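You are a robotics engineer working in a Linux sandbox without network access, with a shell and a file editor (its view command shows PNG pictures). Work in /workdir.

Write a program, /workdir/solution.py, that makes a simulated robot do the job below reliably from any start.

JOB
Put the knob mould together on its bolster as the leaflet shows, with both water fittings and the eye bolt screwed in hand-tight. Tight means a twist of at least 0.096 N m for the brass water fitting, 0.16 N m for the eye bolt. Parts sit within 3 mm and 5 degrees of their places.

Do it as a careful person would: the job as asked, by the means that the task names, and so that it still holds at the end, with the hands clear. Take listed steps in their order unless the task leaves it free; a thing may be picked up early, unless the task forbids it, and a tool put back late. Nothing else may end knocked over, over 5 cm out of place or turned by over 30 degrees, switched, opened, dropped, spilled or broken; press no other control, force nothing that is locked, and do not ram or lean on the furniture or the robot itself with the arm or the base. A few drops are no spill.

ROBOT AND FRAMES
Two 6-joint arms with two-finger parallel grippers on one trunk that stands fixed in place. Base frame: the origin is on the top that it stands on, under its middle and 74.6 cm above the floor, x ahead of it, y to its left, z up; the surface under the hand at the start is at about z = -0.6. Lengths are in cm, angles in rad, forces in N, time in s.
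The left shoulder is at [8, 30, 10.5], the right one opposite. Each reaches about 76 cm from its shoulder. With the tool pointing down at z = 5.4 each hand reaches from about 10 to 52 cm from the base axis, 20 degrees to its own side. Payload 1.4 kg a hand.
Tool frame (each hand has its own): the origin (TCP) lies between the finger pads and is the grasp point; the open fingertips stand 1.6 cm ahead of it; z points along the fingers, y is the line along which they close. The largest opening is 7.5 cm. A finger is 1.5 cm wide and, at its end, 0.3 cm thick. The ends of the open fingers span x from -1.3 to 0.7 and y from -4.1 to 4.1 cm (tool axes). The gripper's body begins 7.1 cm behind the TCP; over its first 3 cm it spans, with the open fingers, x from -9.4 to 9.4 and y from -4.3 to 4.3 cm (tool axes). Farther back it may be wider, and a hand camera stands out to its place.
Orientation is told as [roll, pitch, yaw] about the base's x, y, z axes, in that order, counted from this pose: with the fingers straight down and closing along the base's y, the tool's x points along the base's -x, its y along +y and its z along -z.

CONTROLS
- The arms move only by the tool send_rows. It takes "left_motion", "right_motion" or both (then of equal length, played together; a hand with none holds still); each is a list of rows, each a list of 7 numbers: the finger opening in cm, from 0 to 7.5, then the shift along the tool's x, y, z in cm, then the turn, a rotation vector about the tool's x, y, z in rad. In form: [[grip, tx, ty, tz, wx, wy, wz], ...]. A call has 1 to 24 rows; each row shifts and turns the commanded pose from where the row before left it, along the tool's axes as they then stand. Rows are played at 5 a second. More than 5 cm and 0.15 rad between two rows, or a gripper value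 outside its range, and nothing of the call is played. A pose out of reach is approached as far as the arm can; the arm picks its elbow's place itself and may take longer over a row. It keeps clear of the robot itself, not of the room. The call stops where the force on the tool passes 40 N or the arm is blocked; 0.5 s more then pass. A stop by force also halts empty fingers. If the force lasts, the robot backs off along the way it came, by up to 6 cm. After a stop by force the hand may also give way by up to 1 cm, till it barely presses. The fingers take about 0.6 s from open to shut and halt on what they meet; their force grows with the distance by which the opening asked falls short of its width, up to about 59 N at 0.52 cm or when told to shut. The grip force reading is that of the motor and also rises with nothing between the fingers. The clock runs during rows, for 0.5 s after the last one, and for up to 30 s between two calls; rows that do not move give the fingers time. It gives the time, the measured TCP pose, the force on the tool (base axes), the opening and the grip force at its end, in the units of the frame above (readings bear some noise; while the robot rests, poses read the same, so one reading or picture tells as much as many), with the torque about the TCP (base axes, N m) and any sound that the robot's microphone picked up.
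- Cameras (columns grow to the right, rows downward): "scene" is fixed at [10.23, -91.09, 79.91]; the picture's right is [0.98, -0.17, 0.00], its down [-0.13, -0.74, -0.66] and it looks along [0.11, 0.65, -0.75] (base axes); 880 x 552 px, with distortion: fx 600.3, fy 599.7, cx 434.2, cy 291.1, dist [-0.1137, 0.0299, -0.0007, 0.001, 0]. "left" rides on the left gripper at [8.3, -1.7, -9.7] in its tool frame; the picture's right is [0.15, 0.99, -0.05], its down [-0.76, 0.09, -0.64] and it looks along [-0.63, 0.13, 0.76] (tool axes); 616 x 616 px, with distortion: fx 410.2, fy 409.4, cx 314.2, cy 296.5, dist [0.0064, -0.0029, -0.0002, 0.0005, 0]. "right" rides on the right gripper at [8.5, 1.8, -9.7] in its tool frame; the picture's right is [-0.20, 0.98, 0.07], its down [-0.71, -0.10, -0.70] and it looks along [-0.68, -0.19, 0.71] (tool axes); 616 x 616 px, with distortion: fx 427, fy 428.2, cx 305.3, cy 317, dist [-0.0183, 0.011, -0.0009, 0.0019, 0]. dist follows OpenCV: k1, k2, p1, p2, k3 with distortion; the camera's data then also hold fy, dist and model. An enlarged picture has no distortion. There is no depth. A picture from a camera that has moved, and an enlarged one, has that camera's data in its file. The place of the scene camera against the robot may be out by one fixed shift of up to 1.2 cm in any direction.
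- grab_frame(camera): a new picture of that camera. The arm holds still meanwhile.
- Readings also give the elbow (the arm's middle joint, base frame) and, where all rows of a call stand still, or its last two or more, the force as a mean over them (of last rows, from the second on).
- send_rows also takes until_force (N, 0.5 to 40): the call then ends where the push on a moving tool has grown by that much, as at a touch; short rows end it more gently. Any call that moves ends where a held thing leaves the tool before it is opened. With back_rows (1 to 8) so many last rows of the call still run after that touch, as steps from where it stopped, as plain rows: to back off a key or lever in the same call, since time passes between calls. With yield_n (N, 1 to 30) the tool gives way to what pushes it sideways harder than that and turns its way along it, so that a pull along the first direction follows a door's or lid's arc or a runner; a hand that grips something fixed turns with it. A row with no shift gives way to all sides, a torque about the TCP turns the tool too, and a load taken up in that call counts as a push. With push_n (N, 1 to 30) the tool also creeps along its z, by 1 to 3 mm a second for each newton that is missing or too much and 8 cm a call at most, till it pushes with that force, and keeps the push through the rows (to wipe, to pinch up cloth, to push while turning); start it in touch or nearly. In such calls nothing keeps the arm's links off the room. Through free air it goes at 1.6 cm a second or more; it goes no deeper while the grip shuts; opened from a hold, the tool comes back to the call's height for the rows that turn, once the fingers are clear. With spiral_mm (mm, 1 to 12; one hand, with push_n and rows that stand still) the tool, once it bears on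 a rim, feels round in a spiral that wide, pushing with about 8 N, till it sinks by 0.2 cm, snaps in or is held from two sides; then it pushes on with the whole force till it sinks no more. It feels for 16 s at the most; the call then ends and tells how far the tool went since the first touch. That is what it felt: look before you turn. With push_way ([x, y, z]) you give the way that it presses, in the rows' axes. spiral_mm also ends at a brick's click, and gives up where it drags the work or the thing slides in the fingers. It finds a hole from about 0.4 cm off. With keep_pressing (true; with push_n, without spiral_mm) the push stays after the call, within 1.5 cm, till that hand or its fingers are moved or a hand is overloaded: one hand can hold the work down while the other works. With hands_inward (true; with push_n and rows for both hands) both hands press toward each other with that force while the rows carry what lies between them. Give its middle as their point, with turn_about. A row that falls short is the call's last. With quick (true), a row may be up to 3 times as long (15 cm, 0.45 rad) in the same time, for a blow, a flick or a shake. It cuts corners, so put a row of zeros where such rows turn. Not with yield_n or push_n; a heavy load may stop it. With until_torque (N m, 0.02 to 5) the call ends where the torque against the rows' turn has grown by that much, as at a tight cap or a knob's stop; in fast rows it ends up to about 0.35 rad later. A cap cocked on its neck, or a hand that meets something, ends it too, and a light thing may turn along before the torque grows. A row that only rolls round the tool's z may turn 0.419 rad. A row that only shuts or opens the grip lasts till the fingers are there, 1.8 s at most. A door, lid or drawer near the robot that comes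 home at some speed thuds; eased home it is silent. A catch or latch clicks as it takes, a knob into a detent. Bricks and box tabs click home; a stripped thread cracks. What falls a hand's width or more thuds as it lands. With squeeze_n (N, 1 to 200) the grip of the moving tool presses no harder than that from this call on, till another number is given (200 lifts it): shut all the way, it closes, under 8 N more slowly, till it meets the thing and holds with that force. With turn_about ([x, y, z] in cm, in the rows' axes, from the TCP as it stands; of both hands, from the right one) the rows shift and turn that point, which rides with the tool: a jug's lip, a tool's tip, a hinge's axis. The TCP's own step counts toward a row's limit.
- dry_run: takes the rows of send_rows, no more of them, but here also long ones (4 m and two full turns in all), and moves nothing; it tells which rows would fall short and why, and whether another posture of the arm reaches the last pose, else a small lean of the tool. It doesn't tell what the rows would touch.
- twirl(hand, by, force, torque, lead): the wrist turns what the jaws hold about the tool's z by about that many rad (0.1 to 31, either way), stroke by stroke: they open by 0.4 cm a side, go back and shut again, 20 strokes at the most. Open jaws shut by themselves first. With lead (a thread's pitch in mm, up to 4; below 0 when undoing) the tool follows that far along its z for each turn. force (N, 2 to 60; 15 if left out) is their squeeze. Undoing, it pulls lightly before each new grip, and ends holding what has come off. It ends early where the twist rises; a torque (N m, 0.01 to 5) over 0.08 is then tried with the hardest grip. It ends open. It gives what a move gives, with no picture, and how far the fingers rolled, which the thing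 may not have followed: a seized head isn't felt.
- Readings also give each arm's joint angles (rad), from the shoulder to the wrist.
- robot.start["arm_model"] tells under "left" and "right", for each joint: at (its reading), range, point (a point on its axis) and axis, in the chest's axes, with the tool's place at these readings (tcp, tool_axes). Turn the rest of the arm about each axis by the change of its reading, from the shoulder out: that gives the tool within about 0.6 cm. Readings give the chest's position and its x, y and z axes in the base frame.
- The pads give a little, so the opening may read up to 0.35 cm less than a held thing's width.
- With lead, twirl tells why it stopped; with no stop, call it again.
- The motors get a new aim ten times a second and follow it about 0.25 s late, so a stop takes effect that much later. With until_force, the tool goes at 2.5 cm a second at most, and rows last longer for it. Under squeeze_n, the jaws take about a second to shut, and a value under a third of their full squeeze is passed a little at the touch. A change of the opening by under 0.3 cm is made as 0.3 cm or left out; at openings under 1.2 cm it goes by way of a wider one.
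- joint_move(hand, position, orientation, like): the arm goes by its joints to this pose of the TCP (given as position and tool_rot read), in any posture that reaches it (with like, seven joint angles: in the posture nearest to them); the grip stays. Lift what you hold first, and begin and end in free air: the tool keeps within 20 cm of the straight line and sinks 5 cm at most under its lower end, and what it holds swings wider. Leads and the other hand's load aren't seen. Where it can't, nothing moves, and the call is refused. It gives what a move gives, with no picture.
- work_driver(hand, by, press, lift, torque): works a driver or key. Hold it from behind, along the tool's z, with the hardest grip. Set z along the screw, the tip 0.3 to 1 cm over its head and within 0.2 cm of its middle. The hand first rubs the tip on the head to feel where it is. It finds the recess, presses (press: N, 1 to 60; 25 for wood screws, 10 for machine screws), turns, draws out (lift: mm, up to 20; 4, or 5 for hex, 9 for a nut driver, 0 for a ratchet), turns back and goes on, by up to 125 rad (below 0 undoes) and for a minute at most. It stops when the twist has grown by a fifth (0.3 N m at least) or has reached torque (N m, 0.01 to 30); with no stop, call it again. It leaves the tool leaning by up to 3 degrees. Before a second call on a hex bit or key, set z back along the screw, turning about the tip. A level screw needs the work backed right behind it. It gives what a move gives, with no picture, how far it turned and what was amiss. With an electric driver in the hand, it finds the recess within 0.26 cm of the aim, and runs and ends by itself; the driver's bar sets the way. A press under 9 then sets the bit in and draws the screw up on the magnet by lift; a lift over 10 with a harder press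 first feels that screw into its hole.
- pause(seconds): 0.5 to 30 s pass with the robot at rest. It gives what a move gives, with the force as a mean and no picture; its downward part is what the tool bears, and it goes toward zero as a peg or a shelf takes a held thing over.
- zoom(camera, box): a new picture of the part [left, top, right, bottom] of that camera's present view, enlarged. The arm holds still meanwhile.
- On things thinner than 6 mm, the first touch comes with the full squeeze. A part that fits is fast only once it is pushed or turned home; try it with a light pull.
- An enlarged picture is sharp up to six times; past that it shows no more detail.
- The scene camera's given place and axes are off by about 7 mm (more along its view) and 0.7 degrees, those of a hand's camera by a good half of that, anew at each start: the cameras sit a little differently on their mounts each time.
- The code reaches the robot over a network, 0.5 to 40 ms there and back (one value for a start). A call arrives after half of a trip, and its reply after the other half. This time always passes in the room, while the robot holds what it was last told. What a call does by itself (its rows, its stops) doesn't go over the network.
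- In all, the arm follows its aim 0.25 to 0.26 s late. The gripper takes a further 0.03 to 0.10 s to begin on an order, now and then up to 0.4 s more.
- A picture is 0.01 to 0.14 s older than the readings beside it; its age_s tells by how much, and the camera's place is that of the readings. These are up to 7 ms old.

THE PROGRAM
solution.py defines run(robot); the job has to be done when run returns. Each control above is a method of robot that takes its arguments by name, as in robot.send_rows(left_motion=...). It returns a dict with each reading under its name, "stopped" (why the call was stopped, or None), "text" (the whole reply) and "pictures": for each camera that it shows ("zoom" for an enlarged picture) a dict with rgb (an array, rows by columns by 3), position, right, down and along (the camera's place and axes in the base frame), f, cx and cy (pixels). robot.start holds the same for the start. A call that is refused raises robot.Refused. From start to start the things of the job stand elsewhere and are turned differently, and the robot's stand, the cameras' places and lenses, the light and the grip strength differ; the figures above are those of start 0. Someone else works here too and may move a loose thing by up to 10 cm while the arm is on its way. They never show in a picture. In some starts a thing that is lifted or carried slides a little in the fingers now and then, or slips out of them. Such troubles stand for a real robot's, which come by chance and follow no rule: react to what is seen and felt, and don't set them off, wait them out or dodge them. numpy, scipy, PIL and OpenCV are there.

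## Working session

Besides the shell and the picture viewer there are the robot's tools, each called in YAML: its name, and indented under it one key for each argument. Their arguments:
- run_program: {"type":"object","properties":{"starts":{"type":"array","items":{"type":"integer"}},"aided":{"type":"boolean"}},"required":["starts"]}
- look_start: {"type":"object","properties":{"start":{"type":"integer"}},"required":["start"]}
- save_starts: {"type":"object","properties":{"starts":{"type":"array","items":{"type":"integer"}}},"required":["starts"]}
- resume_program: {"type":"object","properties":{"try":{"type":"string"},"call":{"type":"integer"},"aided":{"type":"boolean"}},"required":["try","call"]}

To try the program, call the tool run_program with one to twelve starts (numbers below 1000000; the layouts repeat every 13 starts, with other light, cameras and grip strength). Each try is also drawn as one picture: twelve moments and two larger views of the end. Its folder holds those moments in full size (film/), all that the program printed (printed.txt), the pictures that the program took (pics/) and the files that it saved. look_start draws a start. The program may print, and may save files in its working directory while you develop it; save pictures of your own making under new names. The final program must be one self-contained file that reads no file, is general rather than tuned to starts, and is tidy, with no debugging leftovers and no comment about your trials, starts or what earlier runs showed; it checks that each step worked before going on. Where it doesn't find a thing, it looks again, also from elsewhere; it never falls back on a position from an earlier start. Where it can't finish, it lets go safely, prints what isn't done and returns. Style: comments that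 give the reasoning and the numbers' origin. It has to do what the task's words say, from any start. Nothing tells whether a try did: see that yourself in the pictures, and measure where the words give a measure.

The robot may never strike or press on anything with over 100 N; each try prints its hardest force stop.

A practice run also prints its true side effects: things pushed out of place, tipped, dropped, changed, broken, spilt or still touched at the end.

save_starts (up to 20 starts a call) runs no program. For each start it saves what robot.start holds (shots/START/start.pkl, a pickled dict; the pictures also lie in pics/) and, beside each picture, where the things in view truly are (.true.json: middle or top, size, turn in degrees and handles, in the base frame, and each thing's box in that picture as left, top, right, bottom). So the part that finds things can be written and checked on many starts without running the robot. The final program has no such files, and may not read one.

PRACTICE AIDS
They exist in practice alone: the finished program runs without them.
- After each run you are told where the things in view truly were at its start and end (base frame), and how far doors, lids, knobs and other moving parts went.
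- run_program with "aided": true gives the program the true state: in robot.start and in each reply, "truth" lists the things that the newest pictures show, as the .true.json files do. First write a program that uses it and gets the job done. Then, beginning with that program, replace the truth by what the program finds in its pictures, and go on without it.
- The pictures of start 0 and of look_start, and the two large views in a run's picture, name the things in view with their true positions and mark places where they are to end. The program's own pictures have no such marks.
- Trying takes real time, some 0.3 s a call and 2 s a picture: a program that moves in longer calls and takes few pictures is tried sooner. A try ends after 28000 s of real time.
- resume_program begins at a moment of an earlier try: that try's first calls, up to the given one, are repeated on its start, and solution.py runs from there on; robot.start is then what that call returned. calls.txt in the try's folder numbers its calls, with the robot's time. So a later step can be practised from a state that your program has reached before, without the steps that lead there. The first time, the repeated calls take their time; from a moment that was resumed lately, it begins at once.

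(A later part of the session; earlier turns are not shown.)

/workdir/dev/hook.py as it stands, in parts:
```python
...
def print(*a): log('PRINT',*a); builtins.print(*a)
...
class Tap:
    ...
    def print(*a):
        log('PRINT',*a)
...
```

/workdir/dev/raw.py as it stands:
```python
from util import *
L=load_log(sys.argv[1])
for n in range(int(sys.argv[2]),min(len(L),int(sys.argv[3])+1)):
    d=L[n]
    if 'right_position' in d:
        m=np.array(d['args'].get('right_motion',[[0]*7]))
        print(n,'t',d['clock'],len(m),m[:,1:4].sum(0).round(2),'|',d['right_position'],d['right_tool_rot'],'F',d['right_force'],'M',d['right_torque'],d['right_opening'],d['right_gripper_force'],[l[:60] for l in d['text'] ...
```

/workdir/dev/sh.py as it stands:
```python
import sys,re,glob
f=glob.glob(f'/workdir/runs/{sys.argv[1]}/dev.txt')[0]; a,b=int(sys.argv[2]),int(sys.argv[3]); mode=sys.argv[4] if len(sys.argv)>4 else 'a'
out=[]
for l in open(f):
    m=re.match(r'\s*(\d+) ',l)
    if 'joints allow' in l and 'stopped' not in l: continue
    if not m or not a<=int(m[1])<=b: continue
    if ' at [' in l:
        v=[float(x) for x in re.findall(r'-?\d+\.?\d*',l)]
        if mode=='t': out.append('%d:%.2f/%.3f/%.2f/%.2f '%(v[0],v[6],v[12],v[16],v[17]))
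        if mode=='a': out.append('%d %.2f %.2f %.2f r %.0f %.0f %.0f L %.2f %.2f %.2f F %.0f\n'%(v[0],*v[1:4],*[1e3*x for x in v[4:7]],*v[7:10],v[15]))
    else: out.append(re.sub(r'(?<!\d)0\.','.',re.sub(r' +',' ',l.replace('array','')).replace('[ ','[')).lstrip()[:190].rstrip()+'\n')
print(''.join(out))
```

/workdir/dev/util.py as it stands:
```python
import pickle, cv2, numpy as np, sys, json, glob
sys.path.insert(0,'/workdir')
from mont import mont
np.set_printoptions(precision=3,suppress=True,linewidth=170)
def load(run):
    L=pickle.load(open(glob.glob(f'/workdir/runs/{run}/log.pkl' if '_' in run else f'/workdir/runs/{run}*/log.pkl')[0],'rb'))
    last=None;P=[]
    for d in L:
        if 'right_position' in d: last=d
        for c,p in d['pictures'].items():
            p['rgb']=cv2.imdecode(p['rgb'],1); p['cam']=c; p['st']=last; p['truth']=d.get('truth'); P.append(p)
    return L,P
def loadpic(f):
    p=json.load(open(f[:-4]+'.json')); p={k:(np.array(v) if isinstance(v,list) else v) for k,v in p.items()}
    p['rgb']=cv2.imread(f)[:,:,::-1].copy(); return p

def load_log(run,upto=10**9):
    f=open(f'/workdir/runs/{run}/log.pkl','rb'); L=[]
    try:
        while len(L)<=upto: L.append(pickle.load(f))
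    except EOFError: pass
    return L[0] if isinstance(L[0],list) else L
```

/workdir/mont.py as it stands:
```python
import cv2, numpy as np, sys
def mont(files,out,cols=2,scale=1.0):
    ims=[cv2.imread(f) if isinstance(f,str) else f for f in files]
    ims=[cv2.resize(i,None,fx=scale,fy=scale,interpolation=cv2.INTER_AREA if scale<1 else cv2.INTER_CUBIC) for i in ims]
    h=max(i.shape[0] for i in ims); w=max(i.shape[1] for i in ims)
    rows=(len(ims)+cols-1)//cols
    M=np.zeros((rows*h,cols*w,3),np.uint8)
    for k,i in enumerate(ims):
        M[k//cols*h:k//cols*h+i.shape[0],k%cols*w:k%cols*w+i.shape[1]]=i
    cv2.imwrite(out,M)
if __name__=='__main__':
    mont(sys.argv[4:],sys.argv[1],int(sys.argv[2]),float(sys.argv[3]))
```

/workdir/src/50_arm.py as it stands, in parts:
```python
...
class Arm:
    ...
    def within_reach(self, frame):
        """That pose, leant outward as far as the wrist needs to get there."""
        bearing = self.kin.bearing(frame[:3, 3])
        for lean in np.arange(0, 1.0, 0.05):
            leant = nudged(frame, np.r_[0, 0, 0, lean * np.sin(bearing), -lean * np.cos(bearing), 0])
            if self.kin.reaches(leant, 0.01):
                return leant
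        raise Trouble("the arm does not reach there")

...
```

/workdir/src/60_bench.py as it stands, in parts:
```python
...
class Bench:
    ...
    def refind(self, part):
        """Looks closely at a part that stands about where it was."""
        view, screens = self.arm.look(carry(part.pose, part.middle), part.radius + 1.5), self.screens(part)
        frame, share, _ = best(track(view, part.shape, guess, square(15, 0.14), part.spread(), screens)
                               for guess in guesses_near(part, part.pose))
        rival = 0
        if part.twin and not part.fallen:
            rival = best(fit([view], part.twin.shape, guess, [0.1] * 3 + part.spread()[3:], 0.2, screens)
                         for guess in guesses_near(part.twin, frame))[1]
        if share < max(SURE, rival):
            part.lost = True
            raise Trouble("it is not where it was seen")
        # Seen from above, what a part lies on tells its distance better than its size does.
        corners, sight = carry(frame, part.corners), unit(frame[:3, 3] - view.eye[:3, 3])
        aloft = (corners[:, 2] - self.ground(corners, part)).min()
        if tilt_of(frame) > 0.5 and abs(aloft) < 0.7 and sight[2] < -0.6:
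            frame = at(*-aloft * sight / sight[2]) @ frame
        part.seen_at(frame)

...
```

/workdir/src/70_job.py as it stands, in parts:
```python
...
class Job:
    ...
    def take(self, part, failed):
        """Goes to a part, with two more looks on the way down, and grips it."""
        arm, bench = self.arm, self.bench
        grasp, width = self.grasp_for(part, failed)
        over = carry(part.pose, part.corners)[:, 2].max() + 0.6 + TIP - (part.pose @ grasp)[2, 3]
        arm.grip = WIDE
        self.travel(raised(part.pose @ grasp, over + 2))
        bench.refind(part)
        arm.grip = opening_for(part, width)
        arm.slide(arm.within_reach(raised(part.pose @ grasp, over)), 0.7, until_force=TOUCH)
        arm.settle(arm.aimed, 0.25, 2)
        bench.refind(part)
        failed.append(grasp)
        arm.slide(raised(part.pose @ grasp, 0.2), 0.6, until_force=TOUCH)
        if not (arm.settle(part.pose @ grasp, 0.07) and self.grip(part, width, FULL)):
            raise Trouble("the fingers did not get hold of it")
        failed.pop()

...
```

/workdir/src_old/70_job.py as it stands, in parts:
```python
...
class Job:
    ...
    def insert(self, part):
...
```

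run_program:
  starts: [1,4,7,9]
  aided: true

```text
start 1: the program ran to its end; ended at 3189 s after 1582 calls; force stops 0; side effects: none; picture: runs/027_start1/film.png
truly, at the start (base frame, cm): thick guide pillar middle [25.8, -5.3, 2.9], turned -89.0 degrees; thin guide pillar middle [19.4, -5.4, 2.5], turned -89.0 degrees; round knob core middle [38.3, -2.0, 1.2], turned -85.0 degrees; oblong cap core middle [32.3, 0.2, 1.2], turned -36.0 degrees; cavity plate middle [19.6, -45.5, 0.7], turned -83.0 degrees; sprue bush middle [28.5, -36.6, 1.9], turned -89.0 degrees; locating ring middle [29.4, -50.0, -0.1], turned -76.0 degrees; brass water fitting middle [25.7, 1.1, 1.7], turned -89.0 degrees; brass water fitting middle [19.4, 1.0, 1.7], turned -89.0 degrees; eye bolt middle [28.6, -42.6, 4.0], turned -89.0 degrees; crate middle [37.2, 32.1, 2.7], turned -7.0 degrees; crate middle [34.4, -74.8, 2.7], turned -11.0 degrees; crate middle [65.4, 29.8, 5.2], turned -100.0 degrees; mould bolster middle [27.3, -21.1, 1.0], turned -89.0 degrees
truly, at the end (base frame, cm): thick guide pillar middle [24.1, -10.5, 0.0], turned -86.0 degrees; thin guide pillar middle [20.4, -6.1, 3.9], turned -96.0 degrees; cavity plate middle [27.3, -21.1, 4.4], turned -91.0 degrees; sprue bush middle [27.3, -21.1, 5.5], turned 160.0 degrees; locating ring middle [27.3, -21.1, 6.6], turned 108.0 degrees; brass water fitting middle [21.7, -15.8, 4.2], turned 105.0 degrees; eye bolt middle [32.9, -21.0, 5.3], turned -97.0 degrees; crate middle [37.2, 32.1, 2.7], turned -7.0 degrees; mould bolster middle [27.3, -21.1, 1.0], turned -89.0 degrees; crate middle [65.4, 29.8, 5.2], turned -100.0 degrees; leaflet middle [56.6, -29.1, 12.7], turned -88.0 degrees
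FAILED the OUT water fitting could not be seated
FAILED budget
FAILED the thin pillar could not be seated

start 4: the program ran to its end; ended at 3828 s after 1827 calls; force stops 0; side effects: none; picture: runs/027_start4/film.png
truly, at the start (base frame, cm): thick guide pillar middle [26.3, -7.4, 3.5], turned -88.0 degrees; thin guide pillar middle [19.9, -7.5, 3.1], turned -88.0 degrees; round knob core middle [40.9, 0.3, 1.8], turned -53.0 degrees; oblong cap core middle [33.9, -2.9, 1.8], turned 11.0 degrees; cavity plate middle [17.4, -50.9, 1.3], turned -88.0 degrees; sprue bush middle [29.6, -38.6, 2.5], turned -88.0 degrees; locating ring middle [37.4, -53.0, 0.5], turned -107.0 degrees; brass water fitting middle [26.1, -1.0, 2.3], turned -88.0 degrees; brass water fitting middle [19.7, -1.2, 2.3], turned -88.0 degrees; eye bolt middle [29.8, -44.6, 4.6], turned -88.0 degrees; crate middle [37.5, 32.5, 3.5], turned 4.0 degrees; leaflet middle [52.4, -27.5, 12.7], turned -93.0 degrees; mould bolster middle [28.1, -23.1, 1.7], turned -88.0 degrees; crate middle [66.5, 25.2, 5.6], turned -80.0 degrees; crate middle [39.1, -72.1, 3.5], turned 179.0 degrees
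truly, at the end (base frame, cm): round knob core middle [28.1, -53.6, 1.4], turned 133.0 degrees; cavity plate middle [28.1, -23.0, 6.6], turned -88.0 degrees; sprue bush middle [14.6, -61.2, 2.1], turned -142.0 degrees; locating ring middle [18.7, -45.9, 0.5], turned -128.0 degrees; brass water fitting middle [22.4, -18.0, 4.7], turned -24.0 degrees; eye bolt middle [9.4, -50.1, 2.6], turned 103.0 degrees; crate middle [37.5, 32.5, 3.5], turned 4.0 degrees; crate middle [66.5, 25.2, 5.6], turned -80.0 degrees; mould bolster middle [28.1, -23.1, 1.7], turned -88.0 degrees; crate middle [39.1, -72.2, 3.5], turned 179.0 degrees; leaflet middle [54.4, -27.8, 12.7], turned -90.0 degrees
FAILED budget
FAILED budget
FAILED budget
FAILED the cavity plate was not found
FAILED the sprue bush could not be seated
FAILED the locating ring could not be seated

start 7: the program ran to its end; ended at 2089 s after 1380 calls; force stops 0; side effects: none; picture: runs/027_start7/film.png
truly, at the start (base frame, cm): thick guide pillar middle [26.9, -12.8, 3.0], turned -97.0 degrees; thin guide pillar middle [20.5, -12.0, 2.6], turned -97.0 degrees; round knob core middle [32.6, -8.7, 1.2], turned -117.0 degrees; oblong cap core middle [33.3, -14.6, 1.2], turned -36.0 degrees; cavity plate middle [9.7, -50.4, 0.7], turned -45.0 degrees; sprue bush middle [25.5, -44.1, 1.9], turned -97.0 degrees; locating ring middle [25.1, -57.5, -0.1], turned -106.0 degrees; brass water fitting middle [27.6, -6.4, 1.8], turned -97.0 degrees; brass water fitting middle [21.2, -5.6, 1.8], turned -97.0 degrees; eye bolt middle [24.8, -50.0, 4.1], turned -97.0 degrees; crate middle [43.2, 24.8, 2.7], turned -6.0 degrees; leaflet middle [51.3, -33.6, 13.3], turned -110.0 degrees; mould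 bolster middle [28.1, -30.5, 1.1], turned -102.0 degrees; crate middle [70.3, 17.0, 13.4], turned 76.0 degrees
truly, at the end (base frame, cm): thick guide pillar middle [29.4, -24.4, 4.0], turned -30.0 degrees; thin guide pillar middle [37.3, -15.7, -0.1], turned -154.0 degrees; cavity plate middle [28.0, -30.6, 4.5], turned -102.0 degrees; sprue bush middle [13.5, -61.4, 0.7], turned 101.0 degrees; locating ring middle [28.1, -30.6, 6.7], turned -37.0 degrees; brass water fitting middle [31.5, -18.1, 0.1], turned 162.0 degrees; brass water fitting middle [21.5, -34.6, 4.2], turned -80.0 degrees; eye bolt middle [33.5, -31.7, 5.2], turned -126.0 degrees; crate middle [43.2, 24.8, 2.7], turned -6.0 degrees; mould bolster middle [28.1, -30.5, 1.1], turned -102.0 degrees; leaflet middle [51.3, -33.6, 13.3], turned -110.0 degrees; crate middle [70.3, 17.0, 13.4], turned 76.0 degrees
FAILED the IN water fitting could not be seated
FAILED the thin pillar could not be seated
FAILED budget

start 9: the program ran to its end; ended at 2597 s after 1701 calls; force stops 0; side effects: none; picture: runs/027_start9/film.png
truly, at the start (base frame, cm): thick guide pillar middle [30.0, -5.7, 3.2], turned -85.0 degrees; thin guide pillar middle [23.7, -6.3, 2.8], turned -85.0 degrees; round knob core middle [35.9, 1.8, 1.5], turned -98.0 degrees; oblong cap core middle [38.6, -5.7, 1.5], turned 35.0 degrees; cavity plate middle [17.0, -37.5, 1.0], turned -90.0 degrees; sprue bush middle [35.3, -36.8, 2.2], turned -85.0 degrees; locating ring middle [26.0, -51.8, 0.2], turned -73.0 degrees; brass water fitting middle [29.4, 0.6, 2.1], turned -85.0 degrees; brass water fitting middle [23.1, 0.0, 2.1], turned -85.0 degrees; eye bolt middle [35.8, -42.6, 4.3], turned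 -85.0 degrees; crate middle [39.9, 31.2, 3.3], turned -13.0 degrees; crate middle [69.5, 31.3, 5.1], turned -83.0 degrees; crate middle [49.3, -71.1, 3.3], turned -8.0 degrees; mould bolster middle [34.1, -22.9, 1.4], turned -80.0 degrees
truly, at the end (base frame, cm): thick guide pillar middle [21.9, -58.0, 2.9], turned 160.0 degrees; thin guide pillar middle [32.6, -19.6, 3.4], turned -44.0 degrees; round knob core middle [21.6, -15.5, 1.1], turned 133.0 degrees; oblong cap core middle [26.1, -40.6, 1.5], turned -111.0 degrees; cavity plate middle [18.7, -29.7, 1.0], turned -90.0 degrees; sprue bush middle [19.0, -45.7, 1.8], turned -86.0 degrees; locating ring middle [30.1, -51.8, 0.2], turned -36.0 degrees; brass water fitting middle [13.9, -59.4, 0.4], turned 104.0 degrees; brass water fitting middle [27.8, -18.7, 4.4], turned 92.0 degrees; eye bolt middle [10.1, -51.8, 0.4], turned 101.0 degrees; crate middle [39.9, 31.2, 3.3], turned -13.0 degrees; mould bolster middle [34.1, -22.9, 1.4], turned -80.0 degrees; crate middle [69.5, 31.3, 5.1], turned -83.0 degrees; crate middle [49.3, -71.1, 3.3], turned -8.0 degrees
FAILED the OUT water fitting could not be seated
FAILED the eye bolt could not be seated
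FAILED budget
FAILED the oblong core could not be seated
FAILED the thick pillar could not be seated
FAILED the thin pillar was not found
FAILED the cavity plate could not be seated
FAILED the sprue bush could not be seated
FAILED the locating ring could not be seated
```

```bash
cd /workdir; for r in 1 7; do python dev/ov.py 027_start$r 24 | sed 's/ the fingers did not get hol/nohold/g; s/ it is not where it was seen/notthere/g; s/ the arm does not reach ther/noreach/g'; done
```

```text
IN@35 G0.00 rf62 rf63 grip@45 1.70/1.82 rg57 start DROP@52 z10 c[(18.4 -0.5 2.5 1)] 3  c[(18.3 -0.6 2.7 1)] 1 {(18.5 -0.5 2.6 0) (25.2 0.7 1.6 0)} 78 G0.00 rf61 rf64 grip@87 1.70/1.82 rg58 start rg53 rg53 DONE 115 
OUT@115 G0.00 rf61 rf61 grip@126 1.70/1.82 rg58 start DROP@134 z10 c[(30.0 -4.5 0.1 89)] 4  c[(30.1 -4.5 0.3 89)] 1 {(30.3 -4.6 0.0 90) (21.0 -16.2 4.1 0)} 160 G1.26 rf47 rf49 !175nohold G1.57 rf44 rf52 grip@195 3.48/3.64 rg50 set_down G0.99 rf57 rf56 FAILED 282 
eye@302 G0.00 rf66 rf64 grip@312 0.78/0.86 rg61 start DROP@319 z9 rg38 start rg35 rg64 DONE 346 
round@346 G0.00 rf51 rf51 grip@363 2.63/2.67 !365 the held thing left the too c[(37.9 -2.4 1.1 0)] 1  c[(37.9 -2.3 1.3 0)] 1 {(37.9 -2.3 1.2 0)} 391 G0.00 rf53 rf55 grip@400 2.63/2.67 rg61 start DROP@406 z13 c[(38.8 1.6 0.9 91)] 1  c[(38.7 1.9 0.9 91)] 1 {(38.9 1.8 0.8 90)} 432 G1.61 rf35 rf41 grip@447 3.15/3.22 rg41 DONE 567 
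oblong@567 G0.10 rf55 rf65 grip@578 1.55/1.60 !580 the held thing left the too c[(31.3 0.1 1.1 0)] 2  c[(31.3 0.1 1.3 0)] 1 {(31.5 -0.1 1.2 0)} 606 G0.10 rf62 rf68 grip@622 1.55/1.60 rg64 start DROP@629 z13 c[(31.7 -5.1 0.7 116)] 2  c[(31.7 -5.1 0.8 117)] 1 {(31.8 -5.3 0.7 118)} 655 G1.59 rf62 rf64 grip@668 3.15/3.21 rg74 DONE 768 
thick@768 G0.00 rf68 rf71 grip@782 1.59/1.71 rg74 start DROP@789 z11 c[(25.8 -19.7 6.3 23)] 4  c[] 0 {(23.4 -10.9 -0.1 90)} 815 c[] 0 {(23.4 -10.9 -0.1 90)} 821 c[] 0 {(23.4 -10.9 -0.1 90)} 828 c[(27.1 -16.0 6.0 18)] 5  c[(25.9 -11.4 5.8 133)] 1 {(23.4 -10.9 -0.1 90)} 841 G1.86 !845notthere c[(25.8 -18.5 6.4 21)] 4  c[] 0 {(23.4 -10.9 -0.1 90)} 871 c[] 0 {(23.4 -10.9 -0.1 90)} FAILED 1035 
thin@1035 G0.00 rf80 rf79 grip@1044 1.26/1.39 rg82 start DROP@1051 z15 c[(18.4 -6.4 2.2 23)] 6  c[] 0 {(19.8 -6.4 3.8 0)} 1077 c[] 0 {(19.8 -6.4 3.8 0)} 1083 c[(19.0 -5.9 3.8 24)] 1 {(19.8 -6.4 3.8 0)} 1089 G0.00 !1092notthere c[(18.3 -6.3 2.2 23)] 6  c[] 0 {(19.8 -6.4 3.8 0)} 1118 c[] 0 {(19.8 -6.4 3.8 0)} 1124 c[] 0 {(19.8 -6.4 3.8 0)} 1130 FAILED 1183 
cavity@1183 G0.00 rf53 rf53 grip@1197 5.85/5.88 rg60 start DROP@1204 z13 c[(20.7 -44.5 0.5 1)] 1  c[(20.7 -44.5 0.5 1)] 1 {(20.4 -44.7 0.7 0)} 1230 G0.10 rf57 rf59 grip@1238 5.85/5.88 rg57 start rg62 rg59 DONE 1283 
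sprue@1283 G0.00 rf65 rf61 grip@1294 2.85/2.99 rg60 start DROP@1301 z14 c[(36.8 -39.4 0.4 90)] 7  c[(36.5 -39.5 0.6 90)] 1 {(36.4 -39.7 0.6 90)} 1327 G1.19 rf56 rf59 grip@1336 2.85/2.99 rg62 set_down G1.01 rf45 rf47 grip@1369 2.85/2.99 rg64 start rg72 DONE 1461 
locating@1461 G0.00 rf73 rf70 grip@1472 5.40/5.56 rg70 start DROP@1479 z11 c[(27.5 -53.6 -0.5 0)] 1  c[(27.6 -53.6 -0.3 0)] 1 {(27.1 -53.7 -0.3 180)} 1505 G0.00 rf76 rf76 grip@1516 5.37/5.56 rg77 start rg76 rg72 !1553 the bolster is not where it G0.00 rf83 rf81 grip@1568 5.37/5.56 DONE 1580 

IN@35 G0.00 rf63 rf63 grip@45 1.71/1.84 rg59 start DROP@51 z10 c[(22.2 3.4 0.1 91)] 3  c[(21.9 3.6 0.4 91)] 1 {(25.8 -6.6 1.8 0) (22.1 3.6 0.1 90)} 77 G0.74 rf53 rf50 grip@88 1.95/2.12 rg54 start !96 out of reach. rg63 start !100 out of reach. rg62 start !104 out of reach. FAILED 136 
OUT@144 G0.00 rf63 rf64 grip@156 1.71/1.84 rg60 start DROP@163 z10 c[(15.6 -48.2 1.0 1)] 5  c[(15.8 -48.1 1.2 1)] 1 {(29.4 -18.4 0.1 90) (15.2 -48.1 1.0 0)} 189 G0.10 rf53 rf66 grip@198 1.72/1.84 rg57 start rg57 rg59 DONE 230 
eye@230 G0.00 rf60 rf66 grip@241 0.79/0.87 rg58 start DROP@248 z12 c[(30.5 -38.0 5.6 0)] 2  c[(30.1 -38.5 5.9 0)] 1 {(30.2 -38.5 5.8 0)} 274 G0.00 rf69 rf69 grip@282 0.78/0.87 rg69 start rg74 rg74 DONE 315 
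round@315 G0.00 rf61 rf62 grip@328 2.67/2.71 rg63 start DROP@334 z13 c[(31.3 -9.5 1.4 0)] 3  c[(31.3 -9.3 1.4 0)] 1 {(31.3 -9.2 1.3 0)} 360 G0.00 rf65 rf64 grip@369 2.67/2.71 rg63 start rg70 rg69 DONE 406 
oblong@406 G0.10 rf69 rf75 grip@416 1.57/1.62 rg70 start DROP@423 z13 c[(42.2 -9.9 1.4 0)] 2  c[(42.1 -9.4 1.6 0)] 1 {(42.2 -9.7 1.3 0)} 449 G0.00 rf69 rf75 grip@461 2.75/2.82 rg63 start rg76 rg76 DONE 499 
thick@499 G0.00 rf70 rf71 grip@509 1.61/1.73 rg79 start DROP@516 z11 c[(23.8 -10.5 2.1 91)] 4  c[(23.8 -10.4 1.9 90)] 3 {(24.0 -10.2 2.0 90)} 542 G0.86 rf68 rf74 !556nohold G1.21 rf71 rf71 grip@574 1.63/1.73 rg65 start rg68 rg71 rg70 DONE 767 
thin@767 G0.00 rf78 rf78 grip@777 1.28/1.41 rg82 start DROP@784 z14 c[(22.1 -10.3 1.8 91)] 6  c[(22.1 -10.4 1.8 91)] 2 {(22.1 -10.3 1.6 90)} 810 G1.06 rf78 rf79 !824nohold G1.16 rf78 rf78 grip@841 1.29/1.41 rg65 start !846 out of reach. rg73 start FAILED 882 
cavity@900 G0.10 rf52 rf62 grip@911 5.90/5.96 rg60 start DROP@918 z12 c[(8.7 -50.1 0.7 0)] 1  c[(8.7 -50.2 0.6 0)] 1 {(8.1 -50.2 0.8 0)} 944 G0.20 rf55 rf57 grip@953 5.90/5.96 rg58 start rg58 rg59 DONE 1003 
sprue@1003 G0.00 rf64 rf65 grip@1013 2.88/3.03 rg62 start DROP@1020 z14 c[(24.5 -40.8 4.1 20)] 4  c[(24.5 -41.1 5.1 177)] 1 {(24.3 -40.9 2.4 3)} 1046 G2.86 rf33 rf31 grip@1054 2.88/3.03 rg22 set_down G0.84 !1069notthere c[(5.0 -58.7 1.4 179)] 4  c[(5.6 -58.9 1.6 179)] 1 {(4.9 -58.6 1.5 180)} 1096 G2.29 rf52 FAILED 1289 
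locating@1289 G0.30 rf77 rf76 grip@1302 5.41/5.63 rg79 start DROP@1308 z9 c[(22.9 -57.3 -0.3 1)] 3  c[(22.9 -57.3 0.1 1)] 1 {(22.2 -57.3 0.0 0)} 1334 G0.30 rf79 rf78 grip@1343 5.41/5.63 rg81 start rg78 rg80 DONE 1378 !1378The mould is put together. 
```

```bash
cd /workdir; for r in 4 9; do python dev/ov.py 027_start$r 26 | sed 's/ the fingers did not get hol/nohold/g; s/ it is not where it was seen/notthere/g; s/ the arm does not reach ther/noreach/g; s/G0.00 rf.. rf.. grip@[0-9]* [0-9.\/]* rg.. start DROP/DROP/' | grep -v -E "^(cavity|sprue|locating)"; done; cd dev; python raw.py 027_start1 363 366 | cut -c1-250;  python raw.py 027_start7 92 97| cut -c1-250; grep "^  96 " ../runs/027_start7/dev.txt | head -1
```

```text
IN@35 DROP@53 z11 c[(21.0 -20.9 4.3 89)] 4  c[(21.1 -21.0 4.3 91)] 1 {(19.8 -1.6 2.1 0) (21.1 -20.9 4.2 90)} 80 G0.49 rf50 rf54 grip@90 1.92/2.08 rg50 start rg62 rg59 G0.00 rf52 rf61 grip@130 1.69/1.81 G0.00 rf53 rf53 DONE 154 
OUT@154 DROP@178 z11 c[(20.0 -1.3 2.4 109)] 3  c[] 0 {(28.3 -20.4 2.5 43) (22.2 -18.4 4.4 0)} 204 c[] 0 {(28.3 -20.4 2.5 43) (22.2 -18.4 4.4 0)} 210 c[] 0 {(28.3 -20.4 2.5 43) (22.2 -18.4 4.4 0)} 217 c[(21.7 -34.6 1.1 45)] 7  c[(19.1 -30.5 4.2 117)] 1 {(28.3 -20.4 2.5 43) (22.2 -18.4 4.4 0)} 230 G1.51 !235notthere c[(20.0 -1.2 2.3 113)] 2  c[] 0 {(28.3 -20.4 2.5 43) (22.2 -18.4 4.4 0)} 261 c[] 0 {(28.3 -20.4 2.5 43) (22.2 -18.4 4.4 0)} 267 c[(27.6 -19.8 4.1 67)] 5  FAILED 454 
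eye@454 DROP@472 z9 c[(40.5 -39.8 0.4 100)] 3  c[(40.5 -39.9 0.6 101)] 1 {(40.4 -39.9 0.3 101)} 498 G1.49 rf58 rf62 grip@509 3.69/3.79 rg59 set_down G1.09 rf63 rf63 grip@541 3.69/3.79 rg70 set_down G1.09 rf64 rf61 FAILED 719 
round@719 DROP@738 z12 c[(30.9 -4.5 1.5 91)] 3  c[(30.8 -4.4 1.4 90)] 1 {(30.9 -4.5 1.1 90)} 764 G1.57 rf58 rf58 grip@776 3.99/4.04 rg62 set_down G1.24 rf60 rf69 grip@807 3.15/3.19 rg55 set_down G1.04 rf72 rf66 FAILED 996 
oblong@996 DROP@1016 z12 c[(31.5 -6.9 1.8 1)] 3  c[(31.5 -6.9 1.9 0)] 2 {(31.4 -6.8 1.5 0)} 1042 G0.00 rf71 rf73 grip@1053 1.56/1.59 rg67 start rg64 rg72 DONE 1091 
thick@1091 DROP@1109 z12 c[(21.9 -18.5 6.4 16)] 4  c[] 0 {(26.9 -9.9 4.7 0)} 1136 c[(26.3 -8.6 5.6 142)] 1 {(26.9 -9.9 4.7 0)} 1142 G1.96 !1145notthere c[(26.9 -10.1 4.8 1)] 4  c[(26.9 -10.0 4.8 0)] 1 {(26.9 -9.9 4.7 0)} 1171 G0.00 rf60 rf62 grip@1179 1.60/1.70 rg73 start rg76 rg77 DONE 1211 
thin@1211 DROP@1229 z13 c[(18.8 -8.8 4.3 25)] 6  c[] 0 {(26.0 -15.9 6.4 0)} 1255 c[] 0 {(26.0 -15.9 6.4 0)} 1261 c[(26.0 -15.9 6.4 0)] 1 {(26.0 -15.9 6.4 0)} 1267 G0.00 rf72 rf71 grip@1275 1.25/1.38 rg79 start rg82 rg81 DONE 1313 

IN@35 DROP@53 z7 rg25 start rg33 rg36 G0.00 rf55 rf50 grip@93 1.68/1.81 DONE 100 
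OUT@100 DROP@120 z10 c[(25.2 -13.3 -0.1 89)] 4  c[(24.9 -13.4 0.3 89)] 1 {(27.0 -19.4 4.2 0) (24.9 -13.1 0.2 90)} 146 G1.61 rf38 rf48 grip@161 1.91/2.08 rg43 set_down G1.06 rf38 rf41 grip@198 1.93/2.08 rg44 start rg47 rg46 rg46 FAILED 328 
eye@346 DROP@368 z9 c[(38.4 -43.1 0.6 113)] 5  c[] 0 {(45.5 -38.7 0.8 101)} 394 c[(43.4 -36.2 0.2 101)] 1 {(45.5 -38.7 0.8 101)} 400 G1.56 rf68 rf66 grip@411 3.66/3.79 rg44 set_down G1.16 rf41 rf33 grip@451 3.66/3.79 rg47 start rg46 FAILED 524 
round@543 DROP@563 z12 c[(29.8 -12.6 1.2 89)] 3  c[(29.7 -12.5 1.1 90)] 1 {(32.3 -14.3 1.2 90)} 589 G0.99 rf36 rf45 grip@598 3.13/3.19 rg64 set_down G0.99 rf64 rf62 grip@631 3.13/3.19 rg68 set_down G0.99 rf68 rf62 FAILED 833 
oblong@833 DROP@854 z12 c[(33.1 -14.9 5.1 0)] 3  c[(33.1 -15.0 5.2 0)] 1 {(35.4 -16.9 5.4 0)} 880 G0.00 rf61 rf59 grip@888 1.54/1.59 rg53 start rg60 !896 the bolster is not where it rg59 start rg58 !903 the bolster is not where it rg59 start rg58 FAILED 966 
thick@984 DROP@1001 z12 c[(28.5 -7.6 4.5 23)] 5  c[] 0 {(36.2 -19.2 6.8 0)} 1027 c[] 0 {(36.2 -19.2 6.8 0)} 1033 c[(33.9 -17.1 6.5 0)] 1 {(36.2 -19.2 6.8 0)} 1039 G0.00 rf61 rf72 grip@1048 1.59/1.70 rg74 start rg76 !1056 the bolster is not where it rg79 start rg75 FAILED 1126 
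thin@1144 DROP@1161 z12 c[(28.9 -6.9 2.6 23)] 4  c[] 0 {(34.2 -22.2 3.5 46)} 1187 c[] 0 {(34.2 -22.2 3.5 46)} 1193 c[] 0 {(34.2 -22.2 3.5 46)} 1200 c[(28.7 -29.8 2.0 16)] 7  c[(32.4 -31.3 5.6 39)] 2 {(34.2 -22.2 3.5 46)} 1212 G0.01 !1215notthere c[(28.6 -7.5 4.0 23)] 5  c[] 0 {(34.2 -22.2 3.5 46)} 1241 c[] 0 {(34.2 -22.2 3.5 46)} 1247 c[] 0 {(34.2 -22.2 3.5 46)} FAILED 1313 
363 t 625.9 2 [0. 0. 0.] | [38.02, -1.62, 3.61] [0.014, -0.019, 0.831] F [-1.3, -1.6, -0.2] M [0.06, -0.03, -0.01] 2.63 59.4 
364 t 627.6 6 [-0.02  0.02 -2.68] | [38.14, -1.56, 5.55] [0.015, -0.014, 0.831] F [-1.2, -1.4, -2.7] M [-0.01, -0.03, 0.01] 2.63 58.7 
365 t 628.7 3 [-0.01  0.01 -1.45] | [38.09, -1.67, 7.64] [0.014, -0.019, 0.831] F [-2.4, -1.8, -1.2] M [0.05, -0.01, -0.04] 0.0 44.8 ['stopped in row 3 (right hand): the held thing left the tool;']
366 t 630.0 2 [0. 0. 0.] | [37.98, -1.75, 7.46] [0.016, -0.014, 0.83] F [-2.2, -2.2, -0.3] M [0.03, -0.01, -0.02] 5.51 0.0 
92 t 191.9 3 [-4.22  0.11 -3.88] | [21.74, 4.88, 10.92] [0.056, -0.813, 0.085] F [0.9, -0.8, -0.5] M [0.01, 0.01, -0.01] 1.95 51.3 
93 t 192.8 2 [ 1.59 -3.81 -1.92] | [19.87, 0.92, 11.14] [0.066, -0.808, 0.075] F [0.2, 1.6, -0.3] M [0.0, 0.01, 0.02] 1.95 51.7 
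94 t 198.2 24 [11.4  -4.38  2.31] | [23.51, -20.39, 10.77] [-0.18, 0.688, 2.763] F [-0.2, 0.2, -0.7] M [0.03, 0.0, -0.03] 1.95 50.5 
95 t 198.9 1 [-0.04  0.8  -0.17] | [23.25, -21.08, 10.8] [-0.075, 0.696, 2.91] F [-0.8, 0.8, -0.2] M [0.0, 0.02, 0.02] 1.95 51.0 
96 t 199.8 2 [-1.7   1.22 -1.12] | [21.3, -21.88, 10.38] [-0.057, 0.677, 2.922] F [-0.1, 0.1, 0.9] M [0.01, 0.01, 0.02] 1.95 51.4 
97 t 201.6 6 [ 1.81 -0.05 -2.15] | [21.28, -22.05, 12.85] [-0.058, 0.676, 2.918] F [-0.7, -0.6, -0.5] M [0.03, 0.0, -0.07] 1.95 50.7 
  96    [send_rows] ["right hand out of reach, approached as far as the arm can: row 2 (row 2: the arm would meet the robot's body; short by 0.5 cm and 0.0 rad)"]
```

```bash
cd /workdir; python - <<'E'
import glob,re
for f in sorted(glob.glob('runs/0[12]*/dev.txt')):
    name='';o=[];first=True;parts=0
    for l in open(f):
        w=l.split()
        if len(w)<2: continue
        if w[1]=='=====': name=w[2]; first=True; parts+=1
        if w[1]=='DROP': first=False
        if first and w[1]=='regard':
            v=[float(x) for x in re.findall(r'-?\d+\.\d*',l)]
            if len(v)>5 and (abs(v[2])>.3 or max(map(abs,v[3:5]))>.06): o.append('%s@%s z%.2f r%.2f'%(name,w[0],v[2],max(v[3:5],key=abs)))
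        if 'left the tool' in l and 'send_rows' in l: o.append('OUT:%s@%s'%(name,w[0]))
    print(f[5:-8].replace('start',''),parts,*o,end=' | ')
E
```

```text
013_10 5 OUT:eye@653 | 013_5 5 | 014_0 10 | 014_1 5 OUT:eye@572 OUT:oblong@732 | 014_3 6 OUT:eye@438 OUT:eye@492 OUT:thick@631 | 014_5 6 OUT:eye@428 | 019_0 0 | 020_0 3 OUT:eye@823 | 020_10 1 OUT:IN@85 | 020_3 1 OUT:IN@86 | 020_7 1 | 020_8 1 OUT:IN@82 | 020_9 1 | 021_0 10 | 021_10 9 thick@761 z1.33 r-0.01 thick@764 z1.50 r0.02 OUT:sprue@922 | 021_3 10 | 021_8 10 OUT:oblong@597 thick@698 z1.21 r-0.11 OUT:thick@700 | 022_3 0 | 023_10 1 | 024_10 2 | 025_2 10 | 025_9 10 | 026_18 10 | 026_20 10 | 027_1 10 OUT:OUT@231 OUT:round@365 OUT:oblong@580 | 027_4 10 OUT:eye@669 OUT:sprue@1560 | 027_7 10 | 027_9 10 | 
```

```bash
cd /workdir; cat > dev/cl.py <<'E'
# montage of the logged close-ups: RUN:call ...
import sys,glob,cv2; sys.path.insert(0,'/workdir')
from mont import mont
ims=[]
for a in sys.argv[3:]:
    r,n=a.split(':'); r=r.replace('_','_start'); F=sorted(glob.glob(f'/workdir/runs/{r}/d*.jpg')); f=min(F,key=lambda f:abs(int(f.split('/')[-1][1:5])-int(n)))
    im=cv2.resize(cv2.imread(f),(int(sys.argv[2]),)*2,interpolation=cv2.INTER_AREA); cv2.putText(im,r[9:]+':'+f.split('/')[-1][1:12],(4,16),0,.55,(0,255,255),2); ims.append(im)
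mont(ims,'/workdir/v/a.png',int(sys.argv[1]),1)
E
cd dev; for a in "027_start1 174 175" "027_start7 555 556" "027_start7 823 824"; do python raw.py $a | tail -1| cut -c1-150; done; python - <<'E'
from util import *
L=load_log('027_start7',850)
for n in 96,846: print(L[n]['right_joint angles'],L[n]['right_position'],L[n]['right_tool_rot'])
print(L[0]['arm_model']['right']['range'])
E
cd ..; grep "^ 846 " runs/027_start7/dev.txt | head -1 | cut -c70-;  python dev/sh.py 027_start9 198 330 n | grep -v -E "travel|lift|lower" | cut -c1-90 | head -50
```

```text
175 t 339.4 1 [-0. -0. -0.] | [29.31, -4.89, 2.83] [0.002, 0.339, 0.881] F [-0.9, -1.8, 11.1] M [0.49, -0.08, 0.06] 3.0 0.0 
556 t 978.9 1 [-0.01  0.02 -0.01] | [24.25, -7.88, 1.69] [-0.002, 0.641, 1.775] F [-1.4, 2.4, 5.9] M [-0.02, 0.1, -0.06] 2.58 0.1 
824 t 1289.0 1 [ 0.04 -0.03  0.01] | [23.89, -7.7, 1.92] [0.062, 0.445, 0.965] F [1.2, 1.7, 7.1] M [0.07, 0.07, -0.02] 2.28 0.1 
[1.415, -0.695, 0.0, 2.618, 1.196, 2.25, -1.534] [21.3, -21.88, 10.38] [-0.057, 0.677, 2.922]
[0.154, -1.126, 0.0, 2.599, 0.642, 2.086, 0.199] [25.73, -34.47, 15.01] [-0.178, -1.096, -0.23]
[[-2.58309, 3.01942], [-1.53589, 2.05949], [0.0, 0.0], [0.03491, 3.05433], [-1.53589, 1.53589], [0.03491, 3.10669], [-2.05949, 2.05949]]
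he arm can: row 17 (row 17: the arm would meet the robot's body; short by 0.9 cm and 0.07 rad)"]
198 grip True 1.93 2.08 53.7
201 regard [-.225 -.051 .156 -.004 -.019 .012] share .44/186 op 1.93
201 -- start
205 regard [.463 .073 -.495 -.014 .048 -.01 ] share .47/185 op 1.93
206 mould [.091 .148 -.121 .006 .003 .004] share .48/410
210 regard [-.019 .006 .02 -.008 .003 -.001] share .46/185 op 1.93
211 mould [.539 -.949 -.062 -.002 -.001 -.007] share .24/276
221 regard [-.016 -.013 .019 .004 -. -.003] share .46/186 op 1.93
222 mould [.35 -.604 .183 .004 -.012 -.001] share .46/261
225 regard [.017 .008 -.02 -.002 . . ] share .49/186 op 1.93
226 mould [.802 .186 .063 .003 -.009 -. ] share .38/252
235 regard [.001 -.003 -.001 -. .001 -.002] share .47/186 op 1.93
236 mould [-.107 .203 .116 .001 -.008 -.002] share .57/376
239 regard [.001 -.004 -.002 .002 -.001 -. ] share .49/186 op 1.93
240 mould [.784 -.818 .035 -.001 -.005 -.002] share .25/267
253 regard [. -.007 .001 .003 .001 -.002] share .47/186 op 1.93
254 mould [-.07 -.084 .137 .002 -.011 -.001] share .36/250
258 regard [.001 .007 -.002 -.005 -.001 -. ] share .46/186 op 1.93
259 !! refind_mould the bolster is not where it was
259 !! start the bolster is not where it was
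259 PRINT The OUT water fitting: the bolster is not where it was.
259 -- back_off
262 regard [.019 -. -.021 .002 .002 -. ] share .49/188 op 1.93
262 -- start
266 regard [.008 -.009 -.008 .006 -.001 -. ] share .45/186 op 1.93
267 !! refind_mould the bolster is not where it was
267 !! start the bolster is not where it was
267 PRINT The OUT water fitting: the bolster is not where it was.
267 -- back_off
270 regard [-.366 -.069 .389 .014 -.037 .003] share .44/187 op 1.93
270 -- start
274 regard [.359 .05 -.376 -.002 .03 -.003] share .48/185 op 1.93
275 !! refind_mould the bolster is not where it was
275 !! start the bolster is not where it was
275 PRINT The OUT water fitting: the bolster is not where it was.
275 -- back_off
278 regard [-.363 -.06 .38 .01 -.031 .007] share .43/185 op 1.93
278 -- start
282 regard [.361 .056 -.378 -.009 .03 -.008] share .46/185 op 1.93
283 !! refind_mould the bolster is not where it was
283 !! start the bolster is not where it was
283 PRINT The OUT water fitting: the bolster is not where it was.
283 -- back_off
286 regard [-.006 .008 .002 -.008 .005 -.001] share .42/184 op 1.93
286 -- start
290 regard [.008 -.002 -.007 .002 -. . ] share .44/185 op 1.93
291 !! refind_mould the bolster is not where it was
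291 !! start the bolster is not where it was
291 PRINT The OUT water fitting: the bolster is not where it was.
291 -- back_off
```

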